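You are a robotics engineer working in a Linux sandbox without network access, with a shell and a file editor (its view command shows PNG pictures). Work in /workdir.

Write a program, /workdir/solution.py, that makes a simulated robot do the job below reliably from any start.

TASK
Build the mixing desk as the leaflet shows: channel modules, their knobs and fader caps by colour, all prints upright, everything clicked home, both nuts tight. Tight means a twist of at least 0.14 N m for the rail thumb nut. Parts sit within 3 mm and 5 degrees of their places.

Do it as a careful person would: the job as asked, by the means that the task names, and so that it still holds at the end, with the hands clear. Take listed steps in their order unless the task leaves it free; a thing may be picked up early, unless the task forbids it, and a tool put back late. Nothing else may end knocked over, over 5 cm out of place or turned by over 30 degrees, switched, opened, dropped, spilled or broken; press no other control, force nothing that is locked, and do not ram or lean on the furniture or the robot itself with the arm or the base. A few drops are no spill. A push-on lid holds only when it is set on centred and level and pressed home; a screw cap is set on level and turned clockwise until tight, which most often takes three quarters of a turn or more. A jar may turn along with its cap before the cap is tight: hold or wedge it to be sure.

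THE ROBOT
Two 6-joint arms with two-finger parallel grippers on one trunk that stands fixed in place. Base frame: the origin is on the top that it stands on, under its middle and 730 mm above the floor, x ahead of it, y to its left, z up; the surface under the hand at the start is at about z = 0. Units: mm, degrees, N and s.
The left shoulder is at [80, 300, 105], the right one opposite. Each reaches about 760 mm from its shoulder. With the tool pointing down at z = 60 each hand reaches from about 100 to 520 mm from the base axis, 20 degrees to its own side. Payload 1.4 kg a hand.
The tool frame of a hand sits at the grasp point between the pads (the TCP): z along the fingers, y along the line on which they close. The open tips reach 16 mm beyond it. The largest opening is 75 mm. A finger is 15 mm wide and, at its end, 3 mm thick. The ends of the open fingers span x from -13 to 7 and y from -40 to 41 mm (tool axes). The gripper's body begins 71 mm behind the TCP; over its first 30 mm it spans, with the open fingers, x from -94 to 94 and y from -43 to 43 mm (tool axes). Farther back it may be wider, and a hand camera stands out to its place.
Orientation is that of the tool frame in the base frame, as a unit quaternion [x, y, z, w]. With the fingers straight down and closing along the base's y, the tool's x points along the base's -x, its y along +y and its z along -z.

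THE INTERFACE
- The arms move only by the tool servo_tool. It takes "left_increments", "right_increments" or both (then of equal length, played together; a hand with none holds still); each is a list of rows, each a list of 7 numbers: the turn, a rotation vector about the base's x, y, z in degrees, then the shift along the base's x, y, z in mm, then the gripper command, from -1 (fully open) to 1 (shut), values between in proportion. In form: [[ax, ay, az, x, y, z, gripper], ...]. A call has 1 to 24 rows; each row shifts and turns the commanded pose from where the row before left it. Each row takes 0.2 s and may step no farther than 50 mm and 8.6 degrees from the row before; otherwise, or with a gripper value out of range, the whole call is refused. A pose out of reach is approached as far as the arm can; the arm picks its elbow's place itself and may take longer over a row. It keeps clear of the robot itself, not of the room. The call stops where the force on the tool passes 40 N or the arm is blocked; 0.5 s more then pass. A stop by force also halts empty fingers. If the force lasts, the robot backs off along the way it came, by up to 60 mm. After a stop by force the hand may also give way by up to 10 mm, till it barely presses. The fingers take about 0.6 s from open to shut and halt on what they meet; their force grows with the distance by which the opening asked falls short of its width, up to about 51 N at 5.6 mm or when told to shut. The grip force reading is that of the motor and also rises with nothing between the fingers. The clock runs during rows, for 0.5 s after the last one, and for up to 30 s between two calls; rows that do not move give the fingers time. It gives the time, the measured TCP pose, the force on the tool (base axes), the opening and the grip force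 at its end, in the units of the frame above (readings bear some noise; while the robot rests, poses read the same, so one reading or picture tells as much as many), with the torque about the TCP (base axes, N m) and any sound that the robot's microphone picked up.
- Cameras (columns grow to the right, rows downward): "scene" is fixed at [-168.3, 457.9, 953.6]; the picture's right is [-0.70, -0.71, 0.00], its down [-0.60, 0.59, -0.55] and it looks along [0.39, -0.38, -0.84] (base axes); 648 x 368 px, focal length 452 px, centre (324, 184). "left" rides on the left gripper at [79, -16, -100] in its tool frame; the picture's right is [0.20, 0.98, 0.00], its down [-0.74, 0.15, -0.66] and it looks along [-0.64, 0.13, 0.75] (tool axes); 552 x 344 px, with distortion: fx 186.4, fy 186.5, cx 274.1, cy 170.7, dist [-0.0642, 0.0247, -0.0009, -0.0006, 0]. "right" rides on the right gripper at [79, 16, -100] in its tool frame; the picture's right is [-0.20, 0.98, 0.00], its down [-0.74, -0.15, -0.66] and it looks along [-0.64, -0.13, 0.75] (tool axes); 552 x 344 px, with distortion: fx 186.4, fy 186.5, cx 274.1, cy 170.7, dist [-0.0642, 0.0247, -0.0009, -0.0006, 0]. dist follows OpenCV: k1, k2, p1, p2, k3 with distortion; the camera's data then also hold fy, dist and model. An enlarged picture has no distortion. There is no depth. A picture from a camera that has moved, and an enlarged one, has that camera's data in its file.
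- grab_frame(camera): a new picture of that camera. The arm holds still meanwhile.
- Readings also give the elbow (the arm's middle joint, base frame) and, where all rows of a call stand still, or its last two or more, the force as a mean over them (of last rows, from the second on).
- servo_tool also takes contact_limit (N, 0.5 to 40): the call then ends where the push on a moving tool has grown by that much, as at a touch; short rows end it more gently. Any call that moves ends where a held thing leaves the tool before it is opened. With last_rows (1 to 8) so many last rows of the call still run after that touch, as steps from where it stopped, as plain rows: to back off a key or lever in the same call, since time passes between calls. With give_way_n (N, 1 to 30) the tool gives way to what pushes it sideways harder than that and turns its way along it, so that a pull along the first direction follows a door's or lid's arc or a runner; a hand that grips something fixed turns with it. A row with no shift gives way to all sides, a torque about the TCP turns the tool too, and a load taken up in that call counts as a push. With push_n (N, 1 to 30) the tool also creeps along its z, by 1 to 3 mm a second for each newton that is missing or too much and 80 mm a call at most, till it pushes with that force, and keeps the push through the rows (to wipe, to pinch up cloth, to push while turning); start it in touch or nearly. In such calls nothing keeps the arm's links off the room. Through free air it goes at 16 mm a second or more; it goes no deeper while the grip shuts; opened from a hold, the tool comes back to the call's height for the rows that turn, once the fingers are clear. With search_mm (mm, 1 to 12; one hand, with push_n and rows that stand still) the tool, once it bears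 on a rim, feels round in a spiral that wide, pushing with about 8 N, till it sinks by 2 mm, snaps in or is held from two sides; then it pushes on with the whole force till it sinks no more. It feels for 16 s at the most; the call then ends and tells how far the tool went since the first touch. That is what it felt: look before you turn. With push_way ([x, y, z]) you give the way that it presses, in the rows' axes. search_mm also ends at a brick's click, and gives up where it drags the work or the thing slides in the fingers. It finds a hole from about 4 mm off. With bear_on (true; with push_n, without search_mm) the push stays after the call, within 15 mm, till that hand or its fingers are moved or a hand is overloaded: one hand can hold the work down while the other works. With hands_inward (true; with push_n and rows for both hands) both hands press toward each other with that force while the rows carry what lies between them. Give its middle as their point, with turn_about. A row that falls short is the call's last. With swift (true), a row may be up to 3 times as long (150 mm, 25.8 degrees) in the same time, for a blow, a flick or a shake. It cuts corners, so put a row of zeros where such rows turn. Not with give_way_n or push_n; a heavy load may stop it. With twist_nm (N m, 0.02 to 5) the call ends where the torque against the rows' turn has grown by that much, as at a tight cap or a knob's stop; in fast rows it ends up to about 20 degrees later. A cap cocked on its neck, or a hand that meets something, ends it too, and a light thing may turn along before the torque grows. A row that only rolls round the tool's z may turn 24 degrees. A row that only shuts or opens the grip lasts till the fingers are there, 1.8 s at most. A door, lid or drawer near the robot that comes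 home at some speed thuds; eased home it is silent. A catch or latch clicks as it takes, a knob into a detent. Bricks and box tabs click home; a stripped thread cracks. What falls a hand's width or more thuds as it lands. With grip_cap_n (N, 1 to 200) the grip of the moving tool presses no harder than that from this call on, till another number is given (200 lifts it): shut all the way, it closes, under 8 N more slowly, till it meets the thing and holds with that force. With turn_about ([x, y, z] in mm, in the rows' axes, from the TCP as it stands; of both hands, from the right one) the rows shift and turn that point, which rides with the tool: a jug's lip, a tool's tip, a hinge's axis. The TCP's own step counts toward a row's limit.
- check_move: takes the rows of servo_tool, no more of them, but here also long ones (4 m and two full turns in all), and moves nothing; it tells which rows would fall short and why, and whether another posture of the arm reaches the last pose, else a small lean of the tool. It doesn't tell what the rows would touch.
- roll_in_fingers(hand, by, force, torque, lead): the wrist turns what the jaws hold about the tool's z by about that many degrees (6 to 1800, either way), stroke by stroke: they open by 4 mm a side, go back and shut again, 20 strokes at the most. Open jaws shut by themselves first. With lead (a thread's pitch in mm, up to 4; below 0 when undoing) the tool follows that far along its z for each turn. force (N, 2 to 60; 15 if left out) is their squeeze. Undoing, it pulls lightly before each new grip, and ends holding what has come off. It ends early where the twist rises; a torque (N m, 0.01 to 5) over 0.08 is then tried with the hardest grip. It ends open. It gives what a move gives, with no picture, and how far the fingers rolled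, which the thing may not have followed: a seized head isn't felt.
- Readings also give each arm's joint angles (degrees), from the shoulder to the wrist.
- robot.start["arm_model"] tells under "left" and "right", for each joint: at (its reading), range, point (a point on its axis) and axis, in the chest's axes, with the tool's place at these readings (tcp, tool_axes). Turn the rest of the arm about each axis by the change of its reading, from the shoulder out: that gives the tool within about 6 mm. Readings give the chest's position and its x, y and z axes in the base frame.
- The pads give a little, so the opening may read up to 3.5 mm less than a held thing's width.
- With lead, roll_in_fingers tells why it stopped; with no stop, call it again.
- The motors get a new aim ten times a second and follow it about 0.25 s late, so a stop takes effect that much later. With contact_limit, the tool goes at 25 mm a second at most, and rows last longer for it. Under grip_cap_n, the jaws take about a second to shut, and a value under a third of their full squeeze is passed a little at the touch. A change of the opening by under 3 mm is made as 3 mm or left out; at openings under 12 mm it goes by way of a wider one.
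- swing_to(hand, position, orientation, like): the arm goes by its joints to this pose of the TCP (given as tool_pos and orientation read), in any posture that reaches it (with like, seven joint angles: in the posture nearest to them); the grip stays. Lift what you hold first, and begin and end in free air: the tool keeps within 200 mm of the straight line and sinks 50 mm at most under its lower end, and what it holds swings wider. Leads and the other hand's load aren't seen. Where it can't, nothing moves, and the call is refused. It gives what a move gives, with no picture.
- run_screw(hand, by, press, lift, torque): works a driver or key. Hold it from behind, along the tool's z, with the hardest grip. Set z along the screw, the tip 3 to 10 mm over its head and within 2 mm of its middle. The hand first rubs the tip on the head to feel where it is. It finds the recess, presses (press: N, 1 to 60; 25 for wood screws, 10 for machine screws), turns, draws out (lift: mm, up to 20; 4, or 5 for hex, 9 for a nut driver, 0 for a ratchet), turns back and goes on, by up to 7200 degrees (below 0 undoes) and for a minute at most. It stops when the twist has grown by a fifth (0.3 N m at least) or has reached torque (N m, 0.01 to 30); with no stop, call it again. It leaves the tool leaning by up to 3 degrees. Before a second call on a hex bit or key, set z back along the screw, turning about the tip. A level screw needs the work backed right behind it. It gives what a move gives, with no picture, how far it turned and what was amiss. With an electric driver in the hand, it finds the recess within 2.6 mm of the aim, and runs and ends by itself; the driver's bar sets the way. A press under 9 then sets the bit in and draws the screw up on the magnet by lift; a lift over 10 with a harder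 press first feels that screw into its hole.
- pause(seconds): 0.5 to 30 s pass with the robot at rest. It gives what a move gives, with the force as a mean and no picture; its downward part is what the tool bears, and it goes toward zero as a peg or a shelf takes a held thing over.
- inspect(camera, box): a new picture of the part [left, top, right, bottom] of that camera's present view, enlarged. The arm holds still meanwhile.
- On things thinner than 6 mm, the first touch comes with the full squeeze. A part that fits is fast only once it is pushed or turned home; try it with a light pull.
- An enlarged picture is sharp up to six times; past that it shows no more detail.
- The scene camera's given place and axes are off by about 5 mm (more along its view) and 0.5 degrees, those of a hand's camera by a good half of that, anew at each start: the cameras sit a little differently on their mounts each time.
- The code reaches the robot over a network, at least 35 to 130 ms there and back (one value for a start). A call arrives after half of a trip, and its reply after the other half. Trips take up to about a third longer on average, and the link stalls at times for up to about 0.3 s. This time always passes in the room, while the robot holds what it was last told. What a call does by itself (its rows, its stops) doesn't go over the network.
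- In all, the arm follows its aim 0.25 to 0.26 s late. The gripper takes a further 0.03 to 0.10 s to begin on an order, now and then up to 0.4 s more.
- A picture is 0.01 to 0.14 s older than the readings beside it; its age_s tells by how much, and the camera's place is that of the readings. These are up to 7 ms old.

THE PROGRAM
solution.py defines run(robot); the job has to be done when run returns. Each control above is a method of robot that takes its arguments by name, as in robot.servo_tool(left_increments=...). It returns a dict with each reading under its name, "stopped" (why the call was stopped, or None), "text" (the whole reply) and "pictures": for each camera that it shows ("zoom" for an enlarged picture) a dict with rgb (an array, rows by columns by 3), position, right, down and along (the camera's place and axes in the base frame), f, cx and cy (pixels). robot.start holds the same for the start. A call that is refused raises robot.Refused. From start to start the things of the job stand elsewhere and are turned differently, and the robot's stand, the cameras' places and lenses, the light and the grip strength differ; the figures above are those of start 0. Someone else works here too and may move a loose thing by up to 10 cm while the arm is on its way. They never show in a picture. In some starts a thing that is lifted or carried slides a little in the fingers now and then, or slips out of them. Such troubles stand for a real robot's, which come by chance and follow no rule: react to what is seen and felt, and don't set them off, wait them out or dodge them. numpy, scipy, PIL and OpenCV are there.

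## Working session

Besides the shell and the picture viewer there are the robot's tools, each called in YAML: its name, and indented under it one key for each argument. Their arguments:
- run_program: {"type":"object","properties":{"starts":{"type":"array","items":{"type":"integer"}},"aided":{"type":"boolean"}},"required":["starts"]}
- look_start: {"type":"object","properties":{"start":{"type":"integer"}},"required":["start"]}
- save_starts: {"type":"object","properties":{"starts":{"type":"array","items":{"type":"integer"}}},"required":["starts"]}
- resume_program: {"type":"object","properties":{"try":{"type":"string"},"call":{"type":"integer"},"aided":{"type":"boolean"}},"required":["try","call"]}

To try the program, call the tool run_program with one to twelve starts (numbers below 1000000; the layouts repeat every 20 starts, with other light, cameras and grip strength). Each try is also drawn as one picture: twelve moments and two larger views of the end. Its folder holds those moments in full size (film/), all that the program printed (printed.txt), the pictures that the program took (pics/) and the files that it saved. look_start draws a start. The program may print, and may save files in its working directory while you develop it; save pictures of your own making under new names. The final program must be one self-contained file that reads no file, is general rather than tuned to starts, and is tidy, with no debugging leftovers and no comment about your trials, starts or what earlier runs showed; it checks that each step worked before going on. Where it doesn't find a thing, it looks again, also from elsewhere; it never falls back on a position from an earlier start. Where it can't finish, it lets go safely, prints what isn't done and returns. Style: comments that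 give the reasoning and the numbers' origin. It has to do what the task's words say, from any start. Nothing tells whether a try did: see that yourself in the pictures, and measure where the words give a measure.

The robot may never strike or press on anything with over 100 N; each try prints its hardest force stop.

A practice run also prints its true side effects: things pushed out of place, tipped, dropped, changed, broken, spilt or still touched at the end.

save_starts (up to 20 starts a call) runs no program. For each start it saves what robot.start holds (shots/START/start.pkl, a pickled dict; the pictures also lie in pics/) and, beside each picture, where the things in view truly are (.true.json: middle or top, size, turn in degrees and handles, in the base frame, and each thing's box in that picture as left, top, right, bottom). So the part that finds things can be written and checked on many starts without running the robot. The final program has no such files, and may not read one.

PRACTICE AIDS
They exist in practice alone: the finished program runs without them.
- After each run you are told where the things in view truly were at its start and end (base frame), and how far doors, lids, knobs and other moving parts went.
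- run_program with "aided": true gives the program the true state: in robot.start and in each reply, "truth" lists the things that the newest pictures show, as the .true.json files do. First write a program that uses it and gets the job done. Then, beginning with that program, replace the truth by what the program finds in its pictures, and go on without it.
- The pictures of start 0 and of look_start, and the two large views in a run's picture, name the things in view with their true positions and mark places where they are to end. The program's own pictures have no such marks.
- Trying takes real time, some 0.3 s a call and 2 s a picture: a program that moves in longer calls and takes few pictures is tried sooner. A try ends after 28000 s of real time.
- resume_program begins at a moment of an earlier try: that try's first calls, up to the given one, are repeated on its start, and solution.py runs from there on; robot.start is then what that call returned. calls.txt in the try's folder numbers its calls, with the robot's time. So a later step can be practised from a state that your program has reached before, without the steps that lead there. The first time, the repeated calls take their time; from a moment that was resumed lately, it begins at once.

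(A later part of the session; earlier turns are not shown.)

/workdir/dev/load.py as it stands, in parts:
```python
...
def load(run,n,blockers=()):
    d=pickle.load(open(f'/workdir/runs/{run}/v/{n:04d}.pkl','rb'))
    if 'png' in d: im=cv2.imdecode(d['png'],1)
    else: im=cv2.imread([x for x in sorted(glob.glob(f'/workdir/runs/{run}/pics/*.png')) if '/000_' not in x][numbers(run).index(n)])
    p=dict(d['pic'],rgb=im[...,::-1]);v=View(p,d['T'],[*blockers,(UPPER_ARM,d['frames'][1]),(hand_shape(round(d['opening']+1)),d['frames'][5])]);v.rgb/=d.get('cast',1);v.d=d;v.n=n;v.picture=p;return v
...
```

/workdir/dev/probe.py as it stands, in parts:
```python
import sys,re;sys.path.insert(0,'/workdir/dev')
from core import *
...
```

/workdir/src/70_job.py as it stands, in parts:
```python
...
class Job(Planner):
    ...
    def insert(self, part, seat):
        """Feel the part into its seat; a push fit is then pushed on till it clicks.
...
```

```bash
cd /workdir; cat src/60_planner.py src/70_job.py
```

```text
# --------------------------------------------------------------------------
# Choosing how to hold a part, and where to put it down for a better hold
# --------------------------------------------------------------------------

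# Each open finger stands so far off the part. The hand comes in and leaves along its
# fingers by BACK.
FINGER_GAP, BACK = 4.5, 35.0
# Far from the desk the table may be so much higher than it is reckoned to be.
UNEVEN = 5.0

# Putting a part down on the way costs this much, and as much more each further time.
LAYOVER = 3
# The cost taken for a lie from which no hold leads straight to the seat.
DEAD_END = 18
# With its middle higher than this, a part that stands on end topples easily.
TALL = 50

# Millimetres and degrees kept in hand, since it is not known how a part will sit in the
# fingers, and even less how it will lie once it has been put down.
RESERVE, LYING_RESERVE = 1.5, 4.0

# Shutting fingers turn a part square to them from this far off (degrees); to come in so
# far askew they open by that much more (mm).
SKEW, SKEW_ROOM = 25, 7

# direct: whether it leads straight to the seat. skew: by how much the tool is off square.
Plan = namedtuple("Plan", "cost arm tool width direct skew room", defaults=(False, HERE, 0))
NO_PLAN = Plan(np.inf, None, None, None)


def open_for(width):
    return np.minimum(np.rint(width + 2 * FINGER_GAP), WIDEST)


def way_out(part, holds):
    """How far the hand has to draw back till its tips have left the part."""
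    return np.maximum(BACK, TIP + 8 - apply(inv(holds), part.shape.corners)[..., 2].min(-1))


def backed(tools, by):
    moved = tools.copy()
    moved[..., :3, 3] -= np.asarray(by)[..., None] * tools[..., :3, 2]
    return moved


class Planner(Scout):
    """Costs are on one scale: 1 is as bad as a hand that leans by 30 degrees."""

    def posture_cost(self, arm, tools, *others, reserve=RESERVE):
        """The cost of tool poses, if the arm reaches them and the others that go with them."""
        q = np.array([arm.joints(T) for T in (tools, *others)])
        spare, lean = spare_range(q).min(0), angle_between(tools[..., :3, 2], -Z)
        # A stretched elbow turns far for a small step outwards.
        cost = ((lean / 30) ** 2 + (np.maximum(8 - spare, 0) / 6) ** 2
                + (np.maximum(60 - q[..., 2].min(0), 0) / 20) ** 2)
        return np.where((spare > reserve) & (lean < 68 - reserve), cost, np.inf)

    def crowding(self, arm, room, tools, widths, reserve=RESERVE):
        """The cost of how near the open hand comes to other things."""
        gaps, openings = np.zeros(len(tools)), open_for(widths)
        for opening in np.unique(openings):
            these = openings == opening
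            gaps[these] = arm.clearance(room, arm.joints(tools[these]),
                                        hand_balls(opening, arm.sign))
        return np.where(gaps > reserve - 2, (np.maximum(8 - gaps, 0) / 4) ** 2, np.inf)

    def site(self, arm, room, part, T, holds, toll, reserve=RESERVE):
        """For each hold, the least cost of having the part at T, and the tool's pose for it.

        There the hand comes and goes both empty and, from above, with the part.
        """
        tools = T @ np.array(part.same)[:, None] @ holds.T
        away = backed(tools, way_out(part, holds.T))
        raised = at(0, 0, part.lift) @ tools
        cost = toll + self.posture_cost(arm, tools, away, raised, reserve=reserve)
        # The clearance takes longest, so only the easiest postures are tried for it.
        order = np.argsort(cost, None)[:np.isfinite(cost).sum()]
        result = np.full(cost.shape, np.inf)
        for batch in np.array_split(order, range(150, len(order), 150)):
            k = np.unravel_index(batch, cost.shape)
            result[k] = cost[k] + np.maximum(*(
                self.crowding(arm, room, T[k], holds.width[k[1]], reserve) for T in (tools, away)))
            if len(batch) and cost[k][-1] > result.min() + 4:
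                break
        turns = result.argmin(0), np.arange(len(holds.T))
        return result[turns], tools[turns]

    def seating(self, arm, room, part, holds, reserve=RESERVE):
        """The same for its seat. There a leaning hand pushes less truly, and the camera should
        have a quarter of the desk in the half of its picture that the hand leaves free."""
        tools = part.goal @ np.array(part.same)[:, None] @ holds.T
        x, y, z = np.moveaxis(apply(inv(tools @ arm.mount) @ self.desk, DESK_TOP[::7]), -1, 0)
        shown = ((abs(x) < 1.3 * z) & (-0.9 * z < y) & (y < 0.2 * z)).mean(-1)
        steep = np.maximum(angle_between(tools[..., :3, 2], -Z) - 30, 0)
        toll = 2 * np.maximum(1 - 4 * shown, 0) + (steep / 13) ** 2
        return self.site(arm, room, part, part.goal, holds, toll, reserve)

    def direct(self, part, T, rooms, seatings, reserve=RESERVE):
        """The best way to take the part from a pose straight to its seat."""
        plans = []
        for arm, room, toll in zip(self.arms, rooms, seatings):
            cost, tools = self.site(arm, room, part, T, part.holds, toll, reserve)
            k = cost.argmin()
            plans.append(Plan(cost[k], arm, tools[k], part.holds.width[k], True))
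        return min(plans, key=lambda plan: plan.cost)

    def attitudes(self, arm, part, hold, width):
        """For each rest, the best way to let go of it: cost, rest, and the tool's pose with
        the part's middle over the origin and all just clear of the plane z = 0."""
        hand = hand_balls(open_for(width), arm.sign)
        for rest in part.rests[not part.stands:]:
            options = []
            for same, lean in itertools.product(part.same, range(0, part.lean + 1, 8)):
                T = part.lying(rest @ same, np.zeros(3))
                middle = apply(T, part.shape.centre)
                upright, tall = swing((T @ hold)[:3, 2], -Z), middle[2] > TALL
                if norm(upright) - lean > 64 or tall and lean:
                    continue
                leaned = nudge(np.r_[unit(upright) * min(lean, norm(upright)), 0, 0, 0], middle) @ T
                rise = max(1 - apply(leaned, part.skin)[:, 2].min(),
                           2 - (apply(leaned @ hold, hand[:, :3])[:, 2] - hand[:, 3]).min())
                options.append(((max(norm(upright) - lean, 0) / 35) ** 2 + (lean / 20) ** 2
                                + (rise / 6) ** 2 + 4 * tall, T, at(0, 0, rise) @ leaned @ hold))
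            if options:
                yield min(options, key=lambda option: option[0])

    def onward(self, part, lying, moves, seatings):
        """For each move of a lying part, about what it would then cost to take it to its seat."""
        tools, costs = lying @ np.array(part.same)[:, None] @ part.holds.T, []
        for arm, toll in zip(self.arms, seatings):
            rating = toll + (angle_between(tools[..., :3, 2], -Z) / 25) ** 2
            k = np.unravel_index(np.argsort(rating, None)[:36:3], rating.shape)
            costs.append(toll[k[1]] + self.posture_cost(arm, moves[:, None] @ tools[k],
                                                        reserve=LYING_RESERVE))
        return np.hstack(costs).min(1)

    def spots(self, arm, room, part, lying, tool, width, seatings):
        """Free, flat places to let go in that attitude, as costs and moves from the origin.
        Those come first from which the way on is easy."""
        points = np.mgrid[-280:120:25, -560:561:25, :1].reshape(3, -1).T.astype(float)
        points[:, 2] = room.height_at(points)
        free = room.gaps(points + 16 * Z, np.zeros(1)) > 24
        points = points[free & (points[:, 2] <= BOARD + 1)]
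        moves = np.array([at(point) for point in points])[:, None] @ turn(Z, np.arange(0, 360, 30))
        moves = moves.reshape(-1, 4, 4)
        tools = moves @ tool
        cost = self.posture_cost(arm, tools, backed(tools, BACK), at(0, 0, part.lift) @ tools)
        cost += ((norm((place(moves) - place(arm.stand))[:, :2]) - 330) / 200) ** 2
        best = np.argsort(cost)[:min(np.isfinite(cost).sum(), 1200)]
        onward = np.minimum(self.onward(part, lying, moves[best], seatings), DEAD_END)
        # Leave room for the fingers all round, and for a part that tumbles or rolls.
        outline = apply(lying, part.skin)[::5] * (1, 1, 0)
        outline = np.vstack([outline, outline + 14 * unit(outline)])
        for k in best[np.argsort(cost[best] + onward)]:
            if np.ptp(room.height_at(apply(moves[k], outline))) < 1:
                crowding = self.crowding(arm, room, tools[k][None], np.array([width]))[0]
                if np.isfinite(crowding):
                    yield cost[k] + crowding / 4, moves[k]

    def layover(self, arm, part, hold, width, rooms, seatings):
        """Where to put down a part so held that the next hold serves better."""
        room, best = rooms[self.arms.index(arm)], NO_PLAN
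        for cost, lying, tool in sorted(self.attitudes(arm, part, hold, width), key=lambda a: a[0]):
            cost += LAYOVER * (part.layovers + 1)
            spots = self.spots(arm, room, part, lying, tool, width, seatings)
            for more, move in itertools.islice(spots, 0, 16 * (cost < best.cost), 5):
                # Failing a way on to the seat, a lie nearer to upright is a gain.
                if cost + more < best.cost:
                    onward = self.direct(part, move @ lying, rooms, seatings, LYING_RESERVE).cost
                    onward = min(onward, DEAD_END + angle_between(lying[:3, 2], Z) / 6)
                    if cost + more + onward < best.cost:
                        best = Plan(cost + more + onward, arm, move @ tool, width)
        return best

    def outlook(self, part, whim):
        """Each arm's room, and its costs of seating the part by each hold. With a whim, chance
        has a say, so that a hold that has failed is not chosen again and again."""
        rooms = [self.room(arm, but=part) for arm in self.arms]
        return rooms, [self.seating(arm, room, part, part.holds)[0] + part.holds.cost
                       + whim * self.chance.exponential(1, len(part.holds.T))
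                       for arm, room in zip(self.arms, rooms)]

    def askew(self, part, rooms):
        """The last resort: a hold anywhere on the faces that can be pinched, and not square."""
        chance, holds, skews = self.chance, [], []
        for k in chance.integers(len(part.pinches), size=6000):
            middle, axis, width, cost = part.pinches[k]
            aside = np.cross(axis, chance.normal(0, part.shape.radius / 4, 3))
            pads = middle + aside + np.outer((-1, 1), axis) * (width / 2 - 2.5)
            angle, flip = chance.uniform(0, 360), chance.choice((0, 180))
            hold = pinching(middle + aside, axis, angle, flip, 2)
            off = chance.uniform(-SKEW, SKEW, 3) * (1, 0, 1) * chance.uniform()
            skew = nudge(np.r_[off, 0, 0, 0], (TIP - 2) * Z)
            if (part.shape.gaps(pads).max() < -2 and part.clears(hold, width + 2) > -0.5
                    and part.clears(hold @ skew, open_for(width + SKEW_ROOM)) > 2):
                holds.append((hold @ skew, width + SKEW_ROOM, cost / 3 + (norm(off) / 12) ** 2))
                skews.append(skew)
        if not holds:
            return NO_PLAN
        holds, plans = Holds(*map(np.array, zip(*holds))), []
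        for arm, room in zip(self.arms, rooms):
            cost, tools = self.site(arm, room, part, part.T, holds, holds.cost)
            k = cost.argmin()
            plans.append(Plan(cost[k], arm, tools[k], holds.width[k] - SKEW_ROOM, False, skews[k],
                              SKEW_ROOM))
        return min(plans, key=lambda plan: plan.cost)

    def choose(self, part, whim):
        """The arm and the tool's pose to pick the part up with."""
        rooms, seatings = self.outlook(part, whim)
        best, holds = self.direct(part, part.T, rooms, seatings), part.holds
        if best.cost < LAYOVER * (part.layovers + 1) + 2:
            return best
        offers = []
        for arm, room in zip(self.arms, rooms):
            toll = holds.cost + whim * self.chance.exponential(1, len(holds.T))
            cost, tools = self.site(arm, room, part, part.T, holds, toll)
            for k in np.argsort(cost)[:min(24, np.isfinite(cost).sum())]:
                # A first, quick rating: by how far from upright the part would then lie.
                ways = self.attitudes(arm, part, holds.T[k], holds.width[k])
                gains = [more + angle_between(lying[:3, 2], Z) / 15 for more, lying, _ in ways]
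                offers.append((cost[k] + min(gains, default=np.inf), cost[k], arm, tools[k], k))
        for _, cost, arm, tool, k in sorted(offers, key=lambda offer: offer[0])[:3]:
            cost += self.layover(arm, part, holds.T[k], holds.width[k], rooms, seatings).cost
            if cost < best.cost:
                best = Plan(cost, arm, tool, holds.width[k])
        return best if np.isfinite(best.cost) else self.askew(part, rooms)

    def haul(self, part):
        """How to drag a part to where there is more room round it: the arm, its pose with the
        shut fingertips just above the part, and the move."""
        chance, count = self.chance, 1500
        skin, own = apply(part.T, part.skin), Room([(part.shape, part.T)])
        tips = part.middle + chance.normal(0, part.shape.radius / 5, (count, 3))
        tips[:, 2] = own.height_at(tips)
        tools = (turn(Z, chance.uniform(0, 360, count)) @ turn(Y, 180 + chance.normal(0, 20, count))
                 @ turn(Z, chance.uniform(0, 360, count)) @ at(0, 0, -TIP))
        tools[:, :3, 3] += tips + UNEVEN * Z
        moves = unit(chance.normal(0, 1, (count, 3)) * (1, 1, 0))
        moves *= chance.uniform(25, 90, (count, 1))
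        # The fingertips need a flat spot, and the part must not be drawn up against anything.
        slope = np.ptp(own.height_at(tips[:, None] + circle(4, 0, sides=8)), axis=1)
        others, offers = Room(self.placed(but=part), self.floor), []
        way = skin[::3] + np.linspace(0 * moves, moves, 10)[:, :, None]
        buried = np.maximum(others.height_at(way) - way[..., 2] - 2, 0).mean(-1)
        upper = skin[skin[:, 2] > part.middle[2]][::3]
        freedom = others.gaps(upper + moves[:, None], np.zeros(len(upper))).min(-1)
        toll = (slope / 2 + 10 * (buried.max(0) - buried[0]) + np.maximum(18 - freedom, 0) / 2
                + norm(moves) / 40 + norm((tips - part.middle)[:, :2]) / 10
                + np.where(tips[:, 2] > part.middle[2], 0, np.inf))
        ends = tools.copy()
        ends[:, :3, 3] += moves
        for arm in self.arms:
            cost = toll + self.posture_cost(arm, tools, ends, at(0, 0, BACK) @ tools)
            best, room = np.argsort(cost)[:min(np.isfinite(cost).sum(), 200)], self.room(arm, part)
            for poses in (tools[best], ends[best]):
                cost[best] += self.crowding(arm, room, poses, np.full(len(best), -2 * FINGER_GAP))
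< truncated lines 260-389 >
... = self.fit_load(part, view)
        found = slid if slid.score > firm.score + 0.1 and merit(slid) > merit(firm) else firm
        if found.score < part.least_score - 0.15:
            raise Setback("it is not to be seen between the fingers")
        self.held, self.doubt = found.T, found.covariance
        arm.load = balls(apply(self.held, part.skin[::3]), 2)

    def look_at_desk(self, arm, view):
        """Fit the desk. Where it shows poorly, the calibration has to do."""
        near, far = (self.fit_desk(view, spread) for spread in (arm.spread(), leeway(1.5, 5)))
        desk = far if far.score > max(near.score + 0.05, 0.6) else near
        if desk.score > 0.4:
            return desk
        # Chance alone meets up to a third of the edges.
        if desk.score < 0.33 and desk.length > 600:
            raise Setback("the desk is not where it was")
        return desk._replace(T=HERE, information=np.zeros((6, 6)))

    def locate(self, part):
        """Where the held part is on the desk. The picture that shows the desk is too coarse
        for a knob or cap over its own colour, so it is only asked whether the part has slid."""
        arm = self.arm
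        view = arm.look([], apply(arm.tool @ self.held, part.shape.centre), 75)
        firm, slid = self.fit_load(part, view)
        if firm.score < max(slid.score - 0.08, part.least_score - 0.15):
            self.look_at_load(part)
        part.T = arm.tool @ self.held
        arm.anchor(view, self.look_at_desk(arm, view))
        return arm.tool @ self.held

    def set_on(self, part, seat):
        """Line the part up above a seat by pictures, then move it just past the rim.

        Each move errs by about 0.6 mm and the seats forgive about 1.4 mm, so
        there is no use in lining up more finely than to a millimetre.
        """
        above = at(0, 0, part.entry + HOVER) @ seat
        for round_ in range(8):
            T = self.locate(part)
            if self.arm.force[2] > 2 * TOUCH:
                raise Setback("it meets something above its seat")
            off = apply(T, part.feet) - apply(above, part.feet)
            if (norm(off[:, :2]).max() < 0.9 + 0.05 * round_ and abs(off[:, 2] - 1).max() < 3
                    and angle_between(T[:3, 2], Z) < 1.5):
                break
            self.arm.glide(above @ inv(self.held), gain=0.9)
        self.arm.glide(at(0, 0, -HOVER - 2) @ above @ inv(self.held), gain=0.9)

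    @property
    def clicked(self):
        return self.arm.clicks > self.clicks

    def touch(self, limit=TOUCH):
        """Go down in short steps till the part pushes back."""
        for _ in range(50):
            if self.clicked or self.arm.force[2] > limit:
                break
            self.arm.lower(min(1.5 + (limit - self.arm.force[2]) / 4, 5))

    def press(self, part, limit):
        """Press straight down over its feet, harder step by step, till it clicks. Friction
        may swallow a good deal of the force asked for, so it is the reading that counts."""
        asked = max(self.arm.force[2], TOUCH)
        while not self.clicked and self.arm.force[2] < limit - 1.5 and asked < 1.5 * limit + 6:
            asked += np.clip(limit + 1 - self.arm.force[2], 2.5, 5)
            self.arm.bear(asked, apply(self.held, part.feet).mean(0))

    def draw_out(self, by):
        """Lift the part off or out of its seat, without pulling the desk along."""
        arm, goal = self.arm, at(0, 0, by) @ self.arm.tool
        arm.relax()
        for _ in range(int(by / 3) + 3):
            left = place(goal)[2] - place(arm.tool)[2]
            if left < 1.5:
                break
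            arm.lower(-min(left, 6))
            if arm.force[2] < -PULL:
                arm.relax()
                raise Setback("it is stuck")

    def insert(self, part, seat):
        """Feel the part into its seat; a push fit is then pushed on till it clicks.

        A picture tells least along its line of sight. A part that seems to have sunk into
        the rim is nearer to the camera than it seems, so the aim moves on along that line.
        """
        arm, mouth = self.arm, at(0, 0, part.entry) @ seat
        sight = unit(apply(mouth, part.feet).mean(0) - place(arm.camera(arm.q)))
        aim, misses, heights, jams = part.nearer * sight, np.zeros((0, 3)), [], 0
        while len(misses) < TRIES and jams < 2:
            self.set_on(part, at(aim) @ at(likeliest((misses - aim)[:, :2]), 0) @ seat)
            self.touch()
            self.press(part, min(PROBE, part.push))
            if self.clicked:
                return
            misses = np.vstack([misses, place(self.locate(part)) - place(mouth)])
            depth = aim[2] - misses[-1, 2]
            # On the rim it may seem up to 4 mm deep, by its chamfer and the picture's error.
            if depth > min(0.4 * (part.entry - part.thread), 4.5):
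                self.press(part, part.push)
                if self.clicked or not part.push:
                    return
            if depth < 0.55 * part.entry:
                # Chamfers let it sink, so the higher of two touches counts. It is weighed
                # against the picture's distance by their variances, 0.4 and 4 mm squared.
                heights.append(misses[-1, 2])
                aim = sight * ((0.1 * part.nearer + sight[2] * max(heights[-2:]))
                               / (0.1 + sight[2] ** 2))
            else:
                jams += 1
            self.draw_out(place(mouth)[2] + aim[2] + HOVER + 2 - place(arm.tool @ self.held)[2])
        raise Setback("it does not go in")

    def let_go(self, part):
        """Open and draw back along the fingers."""
        arm, part.T = self.arm, self.arm.tool @ self.held
        self.arm, arm.load = None, arm.load[:0]
        arm.grip(open_for(self.width))
        arm.glide(backed(arm.tool, way_out(part, inv(self.held))))

    def find_on_desk(self, arm, part):
        """Fit a part that should be in its seat, against the desk in the same picture."""
        view = arm.look([], part.middle, 75)
        desk = self.look_at_desk(arm, view)
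        others = [(shape, desk.T @ T) for shape, T in self.things(but=part)]
        found = fit([(part.shape, desk.T @ part.T)], view.behind(others), leeway(2, 1.5))
        arm.anchor(view, desk)
        return found._replace(T=inv(desk.T) @ found.T)

    def near_seat(self, arm, part, rise=0):
        """Whether a picture shows it in its seat as the job asks, or up to a rise above it."""
        found = self.find_on_desk(arm, part)
        off = apply(found.T, part.shape.centre) - apply(part.seat, part.shape.centre)
        return (found.score > part.least_score - 0.15 and norm(off[:2]) < 2.5
                and -3 < off[2] < 2 + rise and angle_between(found.T[:3, 2], Z) < 5)

    def seat(self, part, tool):
        arm, seat = self.arm, part.seat @ inv(part.goal) @ tool @ self.held
        self.go(arm, arm.joints(at(0, 0, part.lift - 3) @ tool), but=part)
        try:
            self.insert(part, seat)
        finally:
            # Only the click tells that a push fit is home; no picture is fine enough.
            part.seated = part.done = bool(part.push) and self.clicked
        arm.relax()
        self.let_go(part)
        part.T = at(0, 0, part.thread) @ seat
        if not (part.done or self.near_seat(arm, part, part.thread)):
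            raise Setback("it does not sit in its seat")
        part.seated, part.done = True, not part.thread

    def put_down(self, part, tool):
        arm = self.arm
        self.go(arm, arm.joints(at(0, 0, part.lift) @ tool), but=part)
        arm.glide(at(0, 0, UNEVEN) @ tool)
        self.touch(TOUCH - 2)
        arm.relax()
        arm.lower(-1)
        self.let_go(part)
        part.forget(nearby=True)
        part.layovers += 1

    def carry(self, part, direct, whim=0):
        """Take the held part to its seat, or to a place where it can be held better."""
        arm, hold = self.arm, inv(self.held)
        cost, tools = self.seating(arm, self.room(arm, but=part), part,
                                   Holds(hold[None], np.array([self.width]), None), reserve=0)
        if not (direct and np.isfinite(cost[0])):
            detour = self.layover(arm, part, hold, self.width, *self.outlook(part, 0))
            if detour.cost < cost[0] + whim:
                return self.put_down(part, detour.tool)
        if not np.isfinite(cost[0] + whim):
            raise Setback("there is no place to take it to")
        self.seat(part, tools[0])

    # The nuts

    def stroke(self, part):
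        """The arm and the tool's poses for the longest easy clockwise turn of a nut."""
        holds = part.holds.T[part.holds.cost == 0]
        # Held at this height, the pads are on the knurl all the way down the thread.
        turns = turn(Z, np.arange(0, -360, -STROKE_STEP))
        tools = at(0, 0, 2.5) @ part.seat @ turns @ holds[:, None]
        offers = []
        for arm in self.arms:
            cost = self.posture_cost(arm, tools)
            able = np.isfinite(cost)
            cost[able] += self.crowding(arm, self.room(arm, but=part), tools[able],
                                        np.full(able.sum(), part.holds.width[0]))
            way_in = self.posture_cost(arm, backed(tools, BACK))
            for hold, first in np.argwhere(np.isfinite(way_in)):
                run = np.roll(np.arange(cost.shape[1]), -first)
                run = run[:np.argmin(np.r_[cost[hold, run] < 4, False])]
                if len(run) > 3:
                    offers.append((len(run) - 2 * cost[hold, run].mean(), arm, tools[hold, run]))
        if not offers:
            raise Setback("no hand can turn it")
        return max(offers, key=lambda offer: offer[0])[1:]

    def wind(self, arm, path):
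        """Turn through joint angles; from where the twist rises go on in short steps, reading
        it at rest. Returns whether it has reached WRENCH."""
        with contextlib.suppress(Setback):
            arm.play(path, swift=True, twist_nm=0.15)
        left = path[np.argmin(norm(path - arm.q)) + 1:]
        for q in left:
            if arm.torque[2] > WRENCH or norm(arm.force) > 20:
                break
            arm.play([q], rest=3, swift=True)
        return arm.torque[2] > WRENCH

    def tighten(self, part):
        """Run a nut down its thread stroke by stroke, till it is tight on the rail."""
        arm, tools = self.stroke(part)
        opening = open_for(part.holds.width[0])
        arm.span = opening
        self.go(arm, arm.joints(backed(tools[0], BACK)))
        if not self.near_seat(arm, part, part.thread):
            part.seated = False
            raise Setback("it is not on its stud")
        self.reach(arm, tools[0], BACK)
        # Sinking by more than the pitch gives a light push, so that the thread takes.
        sunk = tools.copy()
        sunk[:, 2, 3] -= np.linspace(1, 2.5, len(tools))
        forth, back = arm.joints(sunk), arm.joints(tools[::-1])
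        # The stop on twist goes by the first row's turn, which must not be a stray one.
        arm.play(back[-1:])
        tight = False
        # The thread is some seven turns long.
        for _ in range(10 * 360 // (STROKE_STEP * (len(tools) - 1))):
            arm.grip(0)
            tight = arm.opening > 15 and self.wind(arm, forth)
            arm.grip(opening)
            arm.play(back[np.argmin(norm(back - arm.q)):], swift=True)
            if tight:
                break
        arm.glide(backed(tools[0], BACK))
        part.T = part.seat if tight else part.T
        part.done = tight and self.near_seat(arm, part)
        if not part.done:
            raise Setback("it does not come tight on the rail")

    # The whole job

    def rescue(self, part):
        """Get rid of what is held without dropping it: on a free spot if the arm can get
        there, else where it is."""
        arm = self.arm
        if arm.opening > 4 and self.lifted and not part.seated:
            with contextlib.suppress(Setback):
                self.draw_out(place(part.goal)[2] + part.lift - place(arm.tool @ self.held)[2])
                return self.carry(part, False, np.inf)
        stranded = self.arm and arm.opening > 4 and not part.seated
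        with contextlib.suppress(Setback):
            if stranded:
                self.touch(TOUCH - 2)
        with contextlib.suppress(Setback):
            if self.arm:
                arm.relax()
                self.let_go(part)
        self.arm, arm.load = None, arm.load[:0]
        if stranded:
            part.suppose(part.T)
        elif not part.seated:
            part.forget()

    def recover(self, part):
        """After a setback: empty the hand, draw it back, and look whether the desk is still
        in its place."""
        if self.arm:
            self.rescue(part)
        elif not part.seated:
            part.forget(nearby=True)
        for arm in self.arms:
            if not self.parked(arm) and place(arm.tool)[2] < 60:
                with contextlib.suppress(Setback):
                    arm.grip(max(arm.span, arm.opening + 6))
                    arm.glide(backed(arm.tool, 20))
        self.check_desk()

    def fit_part(self, part, whim):
        """One go at a part."""
        if not part.seated:
            self.find(part)
            if whim:
                # What seems to be in the way may have been moved, or misread.
                for near in [p for p in self.parts if p.T is not None and not p.seated
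                             and norm(p.middle - part.middle) < 80]:
                    self.confirm(near, 1)
                self.find(part)
            self.carry(part, self.pick(part, whim))
        if part.seated and not part.done:
            self.tighten(part)

    def build(self):
        self.find_desk()
        for arm in self.arms:
            self.calibrate(arm)
        self.survey(self.parts, np.zeros(3), (300, 600), SEARCHES[:2])
        self.assemble()

    def assemble(self):
        for part in self.parts:
            setbacks = 0
            for _ in range(GOES):
                if part.done or part.lost == HUNTS:
                    break
                try:
                    self.fit_part(part, 0.7 * max(setbacks - 1, 0))
                # A ValueError comes of a fit with too few edges to go by.
                except (Setback, ValueError) as why:
                    print(f"{part.name}: {why}")
                    setbacks += 1
                    self.recover(part)
            if not part.done:
                raise Setback(f"the {part.name} could not be fitted")
            self.furnish()


def run(robot):
    job = Job(robot)
    try:
        job.build()
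    except Setback as why:
        print(f"Giving up: {why}")
    for arm in job.arms:
        with contextlib.suppress(Setback):
            job.park(arm)
    left = [part.name for part in job.parts if not part.done]
    print(f"Not done: {', '.join(left)}" if left else "The desk is built.")
```

```bash
cd /workdir; cat src/50_bench.py src/35_room.py
```

```text
# --------------------------------------------------------------------------
# The work place: finding the desk, calibrating against it, choosing views
# --------------------------------------------------------------------------

DESK, FURNITURE = desk_shape(), board_shape()
# The desk's dark grey top shows each camera's colour cast.
DESK_TOP, DESK_GREY = 10.0 * np.mgrid[-9:10, -13:14, :1].reshape(3, -1).T, (62, 65, 70)
# The leaflet on its easel, and the wall behind the board.
BACKDROP = Shape([Solid(rectangle((165.5, 344), (-184, 237), BOARD),
                        rectangle((307, 344), (-184, 237), 229)),
                  box((344, 400), (-900, 900), (TABLE, 700))], pitch=2000)
# From an arm's foot: its plate and waist, and what it takes up when it is parked.
PEDESTAL = Shape([box((-36, 42), (-104, 104), (-115, -97)), drum((52, 52), (-115, 45), sides=12)],
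                 pitch=400)
PARKED = Shape([box((-60, 340), (-60, 60), (-115, 380))], pitch=800)
PARKING = 70
# From the base frame: the mast between the arms.
MAST = Shape([drum((58, 58), (-10, 40), sides=12), drum((46, 46), (40, 90), sides=12),
              drum((32, 32), (90, 700), sides=12)], pitch=800)


def spot_desk(view, top):
    """A rough pose of the desk, whose top lies at about that height.

    The picture is laid flat and matched with the light marks on the desk. An
    uncalibrated camera is off by some degrees, so its lean is searched too.
    """
    cell, half = 2.5, 180
    bright = np.clip(view.rgb.max(-1), 0, 255).astype(np.uint8)
    marks = np.clip(bright - cv2.medianBlur(bright, 21).astype(np.float32), 0, 60)
    grid = cell * np.moveaxis(np.mgrid[-half:half, -half:half, :1][..., 0], 0, -1)
    ahead = view.eye + 200 * view.T[:3, 2]
    patterns = {}
    for yaw in range(-20, 21, 4):
        pattern = np.zeros((104, 124), np.float32)
        for mark in (m for m in DESK.marks if m.light >= 0):
            ring = apply(turn(Z, yaw), mark.outline)[:, 1::-1] / cell + (62, 52)
            cv2.fillPoly(pattern, [np.rint(16 * ring).astype(np.int32)], 0.6 + 0.4 * mark.light,
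                         shift=4)
        patterns[yaw] = cv2.GaussianBlur(pattern, (0, 0), 1.2)
    # Some grain keeps blank stretches from matching by chance.
    grain = np.random.default_rng(0).uniform(0, 8, grid.shape[:2]).astype(np.float32)
    guesses = []
    for pitch, roll, rise in itertools.product((-3.5, 0, 3.5), (-3.5, 0, 3.5), (-14, 0, 14)):
        plane = nudge(np.array([pitch, roll, 0, 0, 0, rise]), view.eye) @ at(ahead[:2], top)
        pixels = view.project(apply(plane, grid)).astype(np.float32)
        flat = cv2.GaussianBlur(cv2.remap(marks, pixels, None, cv2.INTER_LINEAR), (0, 0), 0.8)
        for yaw, pattern in patterns.items():
            _, match, _, (column, row) = cv2.minMaxLoc(
                cv2.matchTemplate(flat + grain, pattern, cv2.TM_CCOEFF_NORMED))
            guesses.append((match, plane @ at(grid[row + 52, column + 62]) @ turn(Z, yaw)))
    guesses.sort(key=lambda guess: -guess[0])
    best = max((fit([(DESK, T)], view, leeway(2, 6)) for _, T in guesses[:3]), key=merit)
    # The slots repeat, so the match may be one slot off.
    return max((fit([(DESK, best.T @ at(0, aside, 0))], view, leeway(1.5, 4), np.zeros(3))
                for aside in (0, SLOT_PITCH, -SLOT_PITCH)), key=merit)


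def good_desk(found, least=0.6):
    return found.score > least and found.length > 700


class Bench:
    """The two arms and all that is known to stand around them."""

    def __init__(self, robot, parts):
        self.arms = [Arm(robot, "left"), Arm(robot, "right")]
        self.parts, self.chance = parts, np.random.default_rng(1)
        self.fixtures, self.floor = [], None
        # The desk stands loose on its board; all is placed from where it stood at first.
        self.desk = HERE

    def in_reach(self, points):
        """Which places of the table a hand can get at."""
        feet = np.array([place(arm.stand)[:2] for arm in self.arms])
        near = norm(points[..., None, :2] - feet).min(-1) < 640
        return near & (points[..., 0] > feet[:, 0].mean() - 80) & (points[..., 0] < 315)

    def other(self, arm):
        return self.arms[arm is self.arms[0]]

    def furnish(self):
        feet = [arm.base(arm.errors) for arm in self.arms]
        mast = at((place(feet[0]) - place(feet[1])) / 2) @ feet[1]
        mast[:3, :3] = self.arms[0].stand[:3, :3]
        self.fixtures = [(DESK, self.desk), (FURNITURE, HERE), (BACKDROP, HERE),
                         (MAST, mast @ at(-60, 0, -105)), *((PEDESTAL, F) for F in feet)]
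        self.floor = Room(self.fixtures + [(p.shape, p.T) for p in self.parts if p.seated])

    def placed(self, but=None):
        return [(p.shape, p.T) for p in self.parts if p.T is not None and p is not but]

    def things(self, but=None):
        return self.fixtures + self.placed(but)

    def room(self, arm, but=None):
        """What an arm has to keep clear of while the other is parked."""
        other = self.other(arm)
        parked = other.base(other.errors) @ turn(Z, PARKING * other.sign)
        unseen = [(p.shape, p.likely) for p in self.parts if p.T is None and p.likely is not None]
        return Room([*self.placed(but), *unseen, (PARKED, parked)], self.floor)

    def parking(self, arm):
        return np.r_[PARKING * arm.sign, TUCKED[1:]]

    def parked(self, arm):
        return abs(arm.q - self.parking(arm)).max() < 3

    def park(self, arm):
        if not self.parked(arm):
            arm.travel(self.room(arm), self.parking(arm))

    def go(self, arm, goal, but=None):
        self.park(self.other(arm))
        arm.travel(self.room(arm, but), goal)

    def attempt(self, arm, goal):
        """Go to a lookout, if a way can be found; there are always others to choose."""
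        with contextlib.suppress(Setback):
            self.go(arm, goal)
            return True

    def viewpoint(self, arm, point, wish, distance, but=None):
        """The cheapest lookout that shows a point from about that far, and its cost.

        wish gives a further cost for joint angles and the places of the camera.
        """
        q = lookouts()
        C = arm.camera(q)
        local = apply(inv(C), point)
        slope = abs(local[:, :2] / np.maximum(local[:, 2:], 1) - (0, -0.1)) / (1.0, 0.6)
        steep = angle_between(place(C) - point, Z)
        cost = (slope.max(1) ** 2 + (steep / 35) ** 2 + ((norm(local) - distance) / 70) ** 2
                + abs(q - arm.q).max(1) / 150 + wish(q, place(C)) + 99 * (slope.max(1) > 1))
        best = np.argsort(cost)[:300]
        around, hand = self.room(arm, but), hand_balls(round(arm.span), arm.sign)
        above = np.r_[point[:2], max(point[2], around.height_at(point)) + 3]
        hidden = hand_shape(round(arm.span)).hides(
            apply(arm.mount, local[best]), place(arm.mount), 10)
        fine = ~hidden & around.shows(above, place(C[best]))
        fine &= arm.clearance(self.room(arm), q[best], hand) > 30
        return (cost[best][fine][0], q[best][fine][0]) if fine.any() else (np.inf, None)

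    def visit(self, point, wish, distance, but=None):
        """Bring the better placed camera to look at a point; returns its arm, if any."""
        offers = []
        for arm in self.arms:
            cost, q = self.viewpoint(arm, point, wish, distance, but)
            offers.append((cost + 0.5 * self.parked(arm), q, arm))
        for _, q, arm in sorted(offers, key=lambda offer: offer[0]):
            if q is not None and self.attempt(arm, q):
                return arm

    def sweep(self, centre, size, margin):
        """Wide views that between them show a rectangle of the table, then a margin round it."""
        def outside(points):
            return norm(np.maximum(abs(points - centre)[:, :2] - np.divide(size, 2), 0))

        def whim(q, eyes):
            return self.chance.uniform(0, 1, len(q))

        cells = np.mgrid[-500:340:30, -890:900:30, :1].reshape(3, -1).T.astype(float)
        cells[:, 2] = self.floor.height_at(cells) + 8
        cells = cells[self.in_reach(cells) & (self.floor.gaps(cells, np.zeros(1)) > 15)
                      & (cells[:, 2] < 10) & (outside(cells) < margin)]
        focus = place(min(self.arms, key=self.parked).tool)
        while len(cells):
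            first = np.argmin(outside(cells) + 0.3 * norm(cells - focus))
            focus = cells[norm(cells - cells[first]) < 160].mean(0)
            arm = self.visit(focus, whim, 260)
            done = norm(cells - cells[first]) < 35
            if arm:
                view = arm.look(self.things())
                done |= view.shows_well(cells)
                yield arm, view
            cells = cells[~done]

    def find_desk(self):
        """Swing the drawn-in arms about until one sees the desk; from then on all is placed
        from it. Nothing is known yet of what stands where, so the hands go up first."""
        for arm in self.arms:
            arm.follow([arm.aim - 8 * SHOULDER, np.r_[arm.aim[0], TUCKED[1:]]])
        for waist, arm in itertools.product((-35, 0, -60, 30), self.arms):
            arm.follow([np.r_[waist * arm.sign, TUCKED[1:]]])
            desk = spot_desk(arm.look([]), -TABLE)
            arm.follow([self.parking(arm)])
            if good_desk(desk):
                yaw = rotvec(desk.T)[2]
                for each in self.arms:
                    each.stand = inv(at(place(desk.T)[:2], -TABLE) @ turn(Z, yaw)) @ each.foot
                return self.furnish()
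        raise Setback("the desk is not to be seen")

    def calibrate(self, arm):
        """Look at the desk in postures that differ as much as they can."""
        def novelty(q, eyes):
            apart = [norm((q - known) / (40, 25, 25, 25, 20, 60)) for known, *_ in arm.sightings]
            return self.chance.uniform(0, 1, len(q)) - 1.5 * np.min(apart or [0], 0)

        greys = []
        for _ in range(16):
            _, q = self.viewpoint(arm, np.zeros(3), novelty, 260)
            if q is None or not self.attempt(arm, q):
                continue
            view = arm.look(self.placed(), np.zeros(3), 150)
            desk = (fit([(DESK, HERE)], view, arm.spread(), np.zeros(3)) if arm.sightings
                    else spot_desk(view, 0))
            # Enlarged, the bare desk shows over 0.8 of its edges, and a false fit under 0.7.
            if arm.sightings and not good_desk(desk, 0.74):
                desk = spot_desk(view, 0)
            if good_desk(desk, 0.74):
                # Once more from close by, so that the first guess does not pull on it.
                arm.learn(view, fit([(DESK, desk.T)], view, leeway(1, 3), np.zeros(3), False))
                greys.append(np.median(view.paint(apply(desk.T, DESK_TOP)), 0))
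            if len(arm.sightings) >= 8:
                tint = np.median(unit(np.array(greys) / DESK_GREY), 0)
                arm.cast = tint / tint.mean()
                return self.furnish()
        raise Setback(f"the {arm.name} arm could not be calibrated")

    def fit_desk(self, view, spread, guess=HERE):
        """Fit the desk with the parts whose cards have clicked into it. The pose returned is
        the move by which they seem to lie off their places."""
        items, others = [(DESK, guess @ self.desk)], []
        for part in self.parts:
            if part.done and part.carded:
                items.append((part.shape, guess @ part.seat))
            elif part.T is not None:
                others.append((part.shape, guess @ part.T if part.seated else part.T))
        found = fit(items, view.behind(others), spread, np.zeros(3))
        return found._replace(T=found.T @ inv(self.desk))

    def check_desk(self):
        """See whether the desk has been shifted, by up to 12 cm, and take its seats along."""
        middle = place(self.desk)
        arm = self.visit(middle, lambda q, eyes: 0, 260)
        if not arm:
            return
        view, spread = arm.look([], middle, 200), leeway((0.5, 0.5, 5), (10, 10, 2))
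        found = self.fit_desk(view, spread)
        if not good_desk(found, 0.7):
            shifts = 24.0 * np.mgrid[-5:6, -5:6, :1].reshape(3, -1).T
            found = max((self.fit_desk(view, spread, at(s)) for s in shifts), key=merit)
        found = self.fit_desk(view, leeway(1, 4), found.T)
        step = step_of(found.T, middle) * (0, 0, 1, 1, 1, 0)
        # Anything less may as well be the calibration's error.
        if good_desk(found) and (norm(step[3:]) > 3 or abs(step[2]) > 0.7):
            move = nudge(step, middle)
            self.desk = move @ self.desk
            for part in self.parts:
                part.seat, part.T = move @ part.seat, move @ part.T if part.seated else part.T
            self.furnish()


# --------------------------------------------------------------------------
# What is in the way
# --------------------------------------------------------------------------

def disc(radius):
    return cv2.getStructuringElement(cv2.MORPH_ELLIPSE, (2 * radius + 1, 2 * radius + 1))


def at_height(eye, rays, z):
    return eye + rays * ((z - eye[2]) / np.minimum(rays[..., 2:], -1e-3))


class Room:
    """The height of everything on the table, as a map of 2 mm cells."""

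    CELL, CORNER, CELLS = 2.0, np.array([-520.0, -900.0]), np.array([450, 900])
    # The map is also kept with everything grown sideways by so many cells.
    GROWTH = np.array([0, 1, 2, 4, 7, 12, 20, 28, 36])

    def __init__(self, items, under=None):
        self.height = under.height.copy() if under else np.full(self.CELLS, TABLE, np.float32)
        for shape, T in items:
            for solid in shape.solids:
                self.add(solid, T)

    def cells(self, points):
        index = np.rint((points[..., :2] - self.CORNER) / self.CELL).astype(int)
        return tuple(np.moveaxis(np.clip(index, 0, self.CELLS - 1), -1, 0))

    def add(self, solid, T):
        corners = apply(T, solid.corners)
        rows, columns = (np.arange(index[0], index[1] + 1) for index in
                         self.cells(np.array([corners.min(0) - 4, corners.max(0) + 4])))
        normals = solid.normals @ T[:3, :3].T
        # Half a cell is added sideways, so that thin things fall on one.
        offsets = solid.offsets + normals @ place(T) + norm(normals[:, :2]) * self.CELL / 2
        x, y = self.CORNER[0] + self.CELL * rows, self.CORNER[1] + self.CELL * columns
        rise = np.where(abs(normals[:, 2]) < 1e-6, 1e-6, normals[:, 2])
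        z = (offsets - x[:, None, None] * normals[:, 0] - y[:, None] * normals[:, 1]) / rise
        top, bottom = z[..., rise > 0].min(-1), z[..., rise < 0].max(-1)
        window = np.ix_(rows, columns)
        self.height[window] = np.maximum(self.height[window], np.where(top > bottom, top, TABLE))

    def height_at(self, points):
        return self.height[self.cells(points)]

    def grown(self):
        maps = [self.height]
        for by in np.diff(self.GROWTH):
            maps.append(cv2.dilate(maps[-1], disc(by)))
        return np.stack(maps, -1)

    def gaps(self, points, radii):
        """The clearance of balls. Heights are known better than places and count double."""
        above = (points[..., 2] - radii).astype(np.float32)[..., None]
        beside = ((self.GROWTH + 0.5) * self.CELL - radii[:, None]).astype(np.float32)
        return np.minimum(2 * (above - self.grown[self.cells(points)]), beside).max(-1)

    def ground(self, eye, ray, rise):
        """The height of what a thing lies on whose middle is on the ray, so far above it."""
        points = at_height(eye, ray, np.arange(60, TABLE - 1, -2)[:, None] + rise)
        heights = self.height_at(points)
        height = heights[np.argmax(heights >= points[:, 2] - rise - 0.1)]
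        # Parts lie between the racks' bars and beside the block rather than on them.
        return height if height > BLOCK_TOP + 1 else min(height, BOARD)

    def shows(self, points, eyes):
        """Whether nothing stands between points and eyes, but for the first 20 mm."""
        way = eyes - points
        ray = np.linspace(points + 20 * unit(way), points + 0.8 * way, 40)
        return (ray[..., 2] > self.height_at(ray)).all(0)
```

```bash
cd /workdir; cat > /tmp/pr3.py <<'E'
import sys,re,collections;sys.path.insert(0,'/workdir/dev')
from load import *
O=pickle.load(open('/workdir/runs/036_start19/probe.pkl','rb'))
c=collections.Counter(re.sub(r'[-\d.]+','N',o[3])[:200] for o in O)
for k,v in c.most_common(14): print(v,k)
print([o[3] for o in O if 'every row' not in o[3]][:3])
E
python /tmp/pr3.py
```

```text
923 every row is in reach
33 right hand would fall short: row N (row N: the arm would meet the robot's body; short by N mm and N degrees; no clear posture reaches the last pose from here; it does with the tool turned by [N, N, N]
29 right hand would fall short: row N, N (row N: the arm would meet the robot's body; short by N mm and N degrees; no clear posture reaches the last pose from here; it does with the tool turned by [N, N,
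28 right hand would fall short: row N, N, N, N (row N: the arm would meet the robot's body; short by N mm and N degrees; no clear posture reaches the last pose from here)
27 left hand would fall short: row N, N, N (row N: the arm would meet the robot's body; short by N mm and N degrees; no clear posture reaches the last pose from here)
26 left hand would fall short: row N, N, N, N, N (row N: the arm would meet the robot's body; short by N mm and N degrees; no clear posture reaches the last pose from here)
23 left hand would fall short: row N (row N: the arm would meet the robot's body; short by N mm and N degrees; no clear posture reaches the last pose from here; it does with the tool turned by [N, N, N] 
22 right hand would fall short: row N, N, N, N, N, N (row N: the arm would meet the robot's body; short by N mm and N degrees; no clear posture reaches the last pose from here)
22 right hand would fall short: row N, N, N, N, N, N, N, N, N, N, N, N, N, N, N, N, N, N, N, N (row N: the arm would meet the robot's body; short by N mm and N degrees; no clear posture reaches the last 
22 left hand would fall short: row N, N, N, N (row N: the arm would meet the robot's body; short by N mm and N degrees; no clear posture reaches the last pose from here)
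20 left hand would fall short: row N, N, N (row N: the arm would meet the robot's body; short by N mm and N degrees; no clear posture reaches the last pose from here; it does with the tool turned by [N, 
19 left hand would fall short: row N, N, N, N, N, N, N, N, N, N, N, N, N, N, N, N, N, N, N, N (row N: the arm would meet the robot's body; short by N mm and N degrees; no clear posture reaches the last p
15 right hand would fall short: row N, N, N, N, N (row N: the arm would meet the robot's body; short by N mm and N degrees; no clear posture reaches the last pose from here)
15 right hand would fall short: row N, N, N (row N: the arm would meet the robot's body; short by N mm and N degrees; no clear posture reaches the last pose from here; it does with the tool turned by [N,
["right hand would fall short: row 19, 20, 21, 22, 23, 24 (row 19: the arm would meet the robot's body; short by 20.0 mm and 4.0 degrees; no clear posture reaches the last pose from here)", "right hand would fall short: row 23, 24 (row 23: the arm would meet the robot's body; short by 20.0 mm and 2.0 degrees; no clear posture reaches the last pose from here)", "right hand would fall short: row 23, 24 (row 23: the arm would meet the robot's body; short by 6.0 mm and 1.0 degrees; no clear posture reaches the last pose from here; it does with the tool turned by [-19.0, 16.0, -17.0] degrees about the base axes)"]
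```

```bash
cd /workdir; sed -n 255,263p src/60_planner.py; sed -n 1,128p src/70_job.py
```

```text
        for arm in self.arms:
            cost = toll + self.posture_cost(arm, tools, ends, at(0, 0, BACK) @ tools)
            best, room = np.argsort(cost)[:min(np.isfinite(cost).sum(), 200)], self.room(arm, part)
            for poses in (tools[best], ends[best]):
                cost[best] += self.crowding(arm, room, poses, np.full(len(best), -2 * FINGER_GAP))
            offers += [(cost[k], arm, tools[k], moves[k]) for k in best if np.isfinite(cost[k])]
        if not offers:
            raise Setback("no hand can get at it")
        return min(offers, key=lambda offer: offer[0])[1:]


# --------------------------------------------------------------------------
# Picking, fitting and putting down
# --------------------------------------------------------------------------

# How far a part may sit off its expected place in the fingers (tool axes): as it is
# taken, and once that has been seen.
SNUG, FIRM = leeway((1, 2, 1), (1, 0.8, 1)), leeway(0.3, 0.15)
# PROBE gets a part past the chamfer of its hole. PULL is well short of the desk's weight.
PROBE, PULL = 12.0, 12.0
# A part is lined up this far above its seat's rim.
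HOVER = 3.0
# How often a part is set on before it is put down and taken anew.
TRIES = 8
# The twist (N m) to give a nut. The job asks for 0.14, friction adds up to 0.1 to the
# reading, and the fingers would slip at 0.5. It grows by 0.04 in a step of a stroke.
WRENCH, STROKE_STEP = 0.3, 12
# How often a part is taken up, or the whole table searched for it, before giving up.
GOES, HUNTS = 20, 4


def likeliest(misses):
    """How far off its place in the pictures a hole most likely is, given where it is not.

    The pictures may err by 1.2 mm, and a hole catches what comes about as near.
    """
    holes = 1.2 * CHANCE[:, :2]

    def caught(points):
        return np.exp(-(norm(holes[:, None] - points) / 1.2) ** 2)

    odds = np.prod(1 - 0.9 * caught(misses), axis=1)
    return holes[(odds @ caught(holes)).argmax()]


class Job(Planner):
    """Builds the desk. While a part is held, self.arm is the arm that holds it."""

    def __init__(self, robot):
        super().__init__(robot, kit())
        self.arm = self.width = self.held = self.doubt = self.clicks = self.lifted = None

    def pick(self, part, whim):
        """Look at the part from just above, since it may have been moved, and take it."""
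        for _ in range(3):
            plan, before = self.choose(part, whim), part.T
            if not np.isfinite(plan.cost):
                self.drag(part)
                raise Setback("no hand could get round it, so it has been dragged aside")
            arm, tool = plan.arm, plan.tool
            arm.span = open_for(plan.width + plan.room)
            self.go(arm, arm.joints(backed(tool, way_out(part, inv(before) @ tool))))
            if not self.inspect(arm, part):
                raise Setback("it is no longer where it was")
            step = step_of(part.T @ inv(before), part.middle)
            if norm(step[:3]) < 6 and norm(step[3:]) < 9:
                break
        else:
            raise Setback("its place stays unclear")
        tool = part.T @ inv(before) @ tool
        self.reach(arm, tool, way_out(part, inv(part.T) @ tool))
        # The fingers will push the part to their middle and turn it square to them.
        taken = inv(arm.tool) @ part.T
        self.held = plan.skew @ at(0, place(inv(tool) @ part.T)[1] - place(taken)[1], 0) @ taken
        self.arm, self.width, self.clicks, self.lifted = arm, plan.width, arm.clicks, False
        self.doubt = (SNUG * (3 if plan.room else 1)) ** 2
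        arm.grip(0)
        self.check_grip()
        self.lifted = True
        arm.lower(-part.lift)
        self.look_at_load(part)
        return plan.direct

    def drag(self, part):
        """Lay the shut fingertips on the part and draw it along, pressing lightly."""
        arm, tool, move = self.haul(part)
        arm.span = 0
        self.go(arm, arm.joints(at(0, 0, BACK) @ tool))
        part.forget()
        arm.settle(tool, 2.0)
        start = place(arm.tool)
        for _ in range(40):
            gone = place(arm.tool) - start
            if gone @ unit(move) > norm(move) or gone[2] < -20 or norm(arm.force[:2]) > PULL:
                break
            # Upwards the arm gives by a millimetre to some 4 N.
            rise = np.clip((arm.force[2] - TOUCH - 2) / 4, -2, 2)
            arm.glide(at(6 * unit(move) * (arm.force[2] > TOUCH - 1) + rise * Z) @ arm.tool)
        arm.relax()
        arm.lower(-BACK)
        arm.span = WIDEST

    def reach(self, arm, tool, distance):
        """Come in along the fingers, lined up before their tips pass the part."""
        arm.settle(backed(tool, distance - 3), 2.0)
        arm.glide(backed(tool, UNEVEN))
        arm.settle(tool, 1.2)

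    def check_grip(self):
        # The pads give, so that the opening reads up to 3.5 mm less than the width.
        if not -4 < self.arm.opening - self.width < 2.5:
            raise Setback("it is not between the fingers as it should be")

    def fit_load(self, part, view):
        """Fits of the held part: about where it was in the fingers, and as if it had slid.

        A picture cannot tell a slide along its line of sight from a small part's blur,
        so slides are taken to go mostly downwards, and to stay between the pads.
        """
        self.check_grip()
        tool, aside = self.arm.tool, part.shape.radius / 10
        axes = np.kron(np.eye(2), tool[:3, :3])
        down = part.slip * np.r_[0, 0, 0, tool[2, :3] * (X + Z)]
        sliding = leeway((2, 10, 2), (aside, 0.8, aside)) ** 2 + np.outer(down, down)
        fits = [fit([(part.shape, tool @ self.held)], view, axes @ np.linalg.cholesky(doubt))
                for doubt in (self.doubt + FIRM ** 2, sliding)]
        return [found._replace(T=inv(tool) @ found.T, covariance=axes.T @ found.covariance @ axes)
                for found in fits]

    def look_at_load(self, part):
        """See from close by how the part sits in the fingers."""
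        arm = self.arm
        view = arm.look(self.things(but=part), apply(arm.tool @ self.held, part.shape.centre),
                        part.shape.radius + 15)
        firm, slid = self.fit_load(part, view)
        found = slid if slid.score > firm.score + 0.1 and merit(slid) > merit(firm) else firm
        if found.score < part.least_score - 0.15:
```

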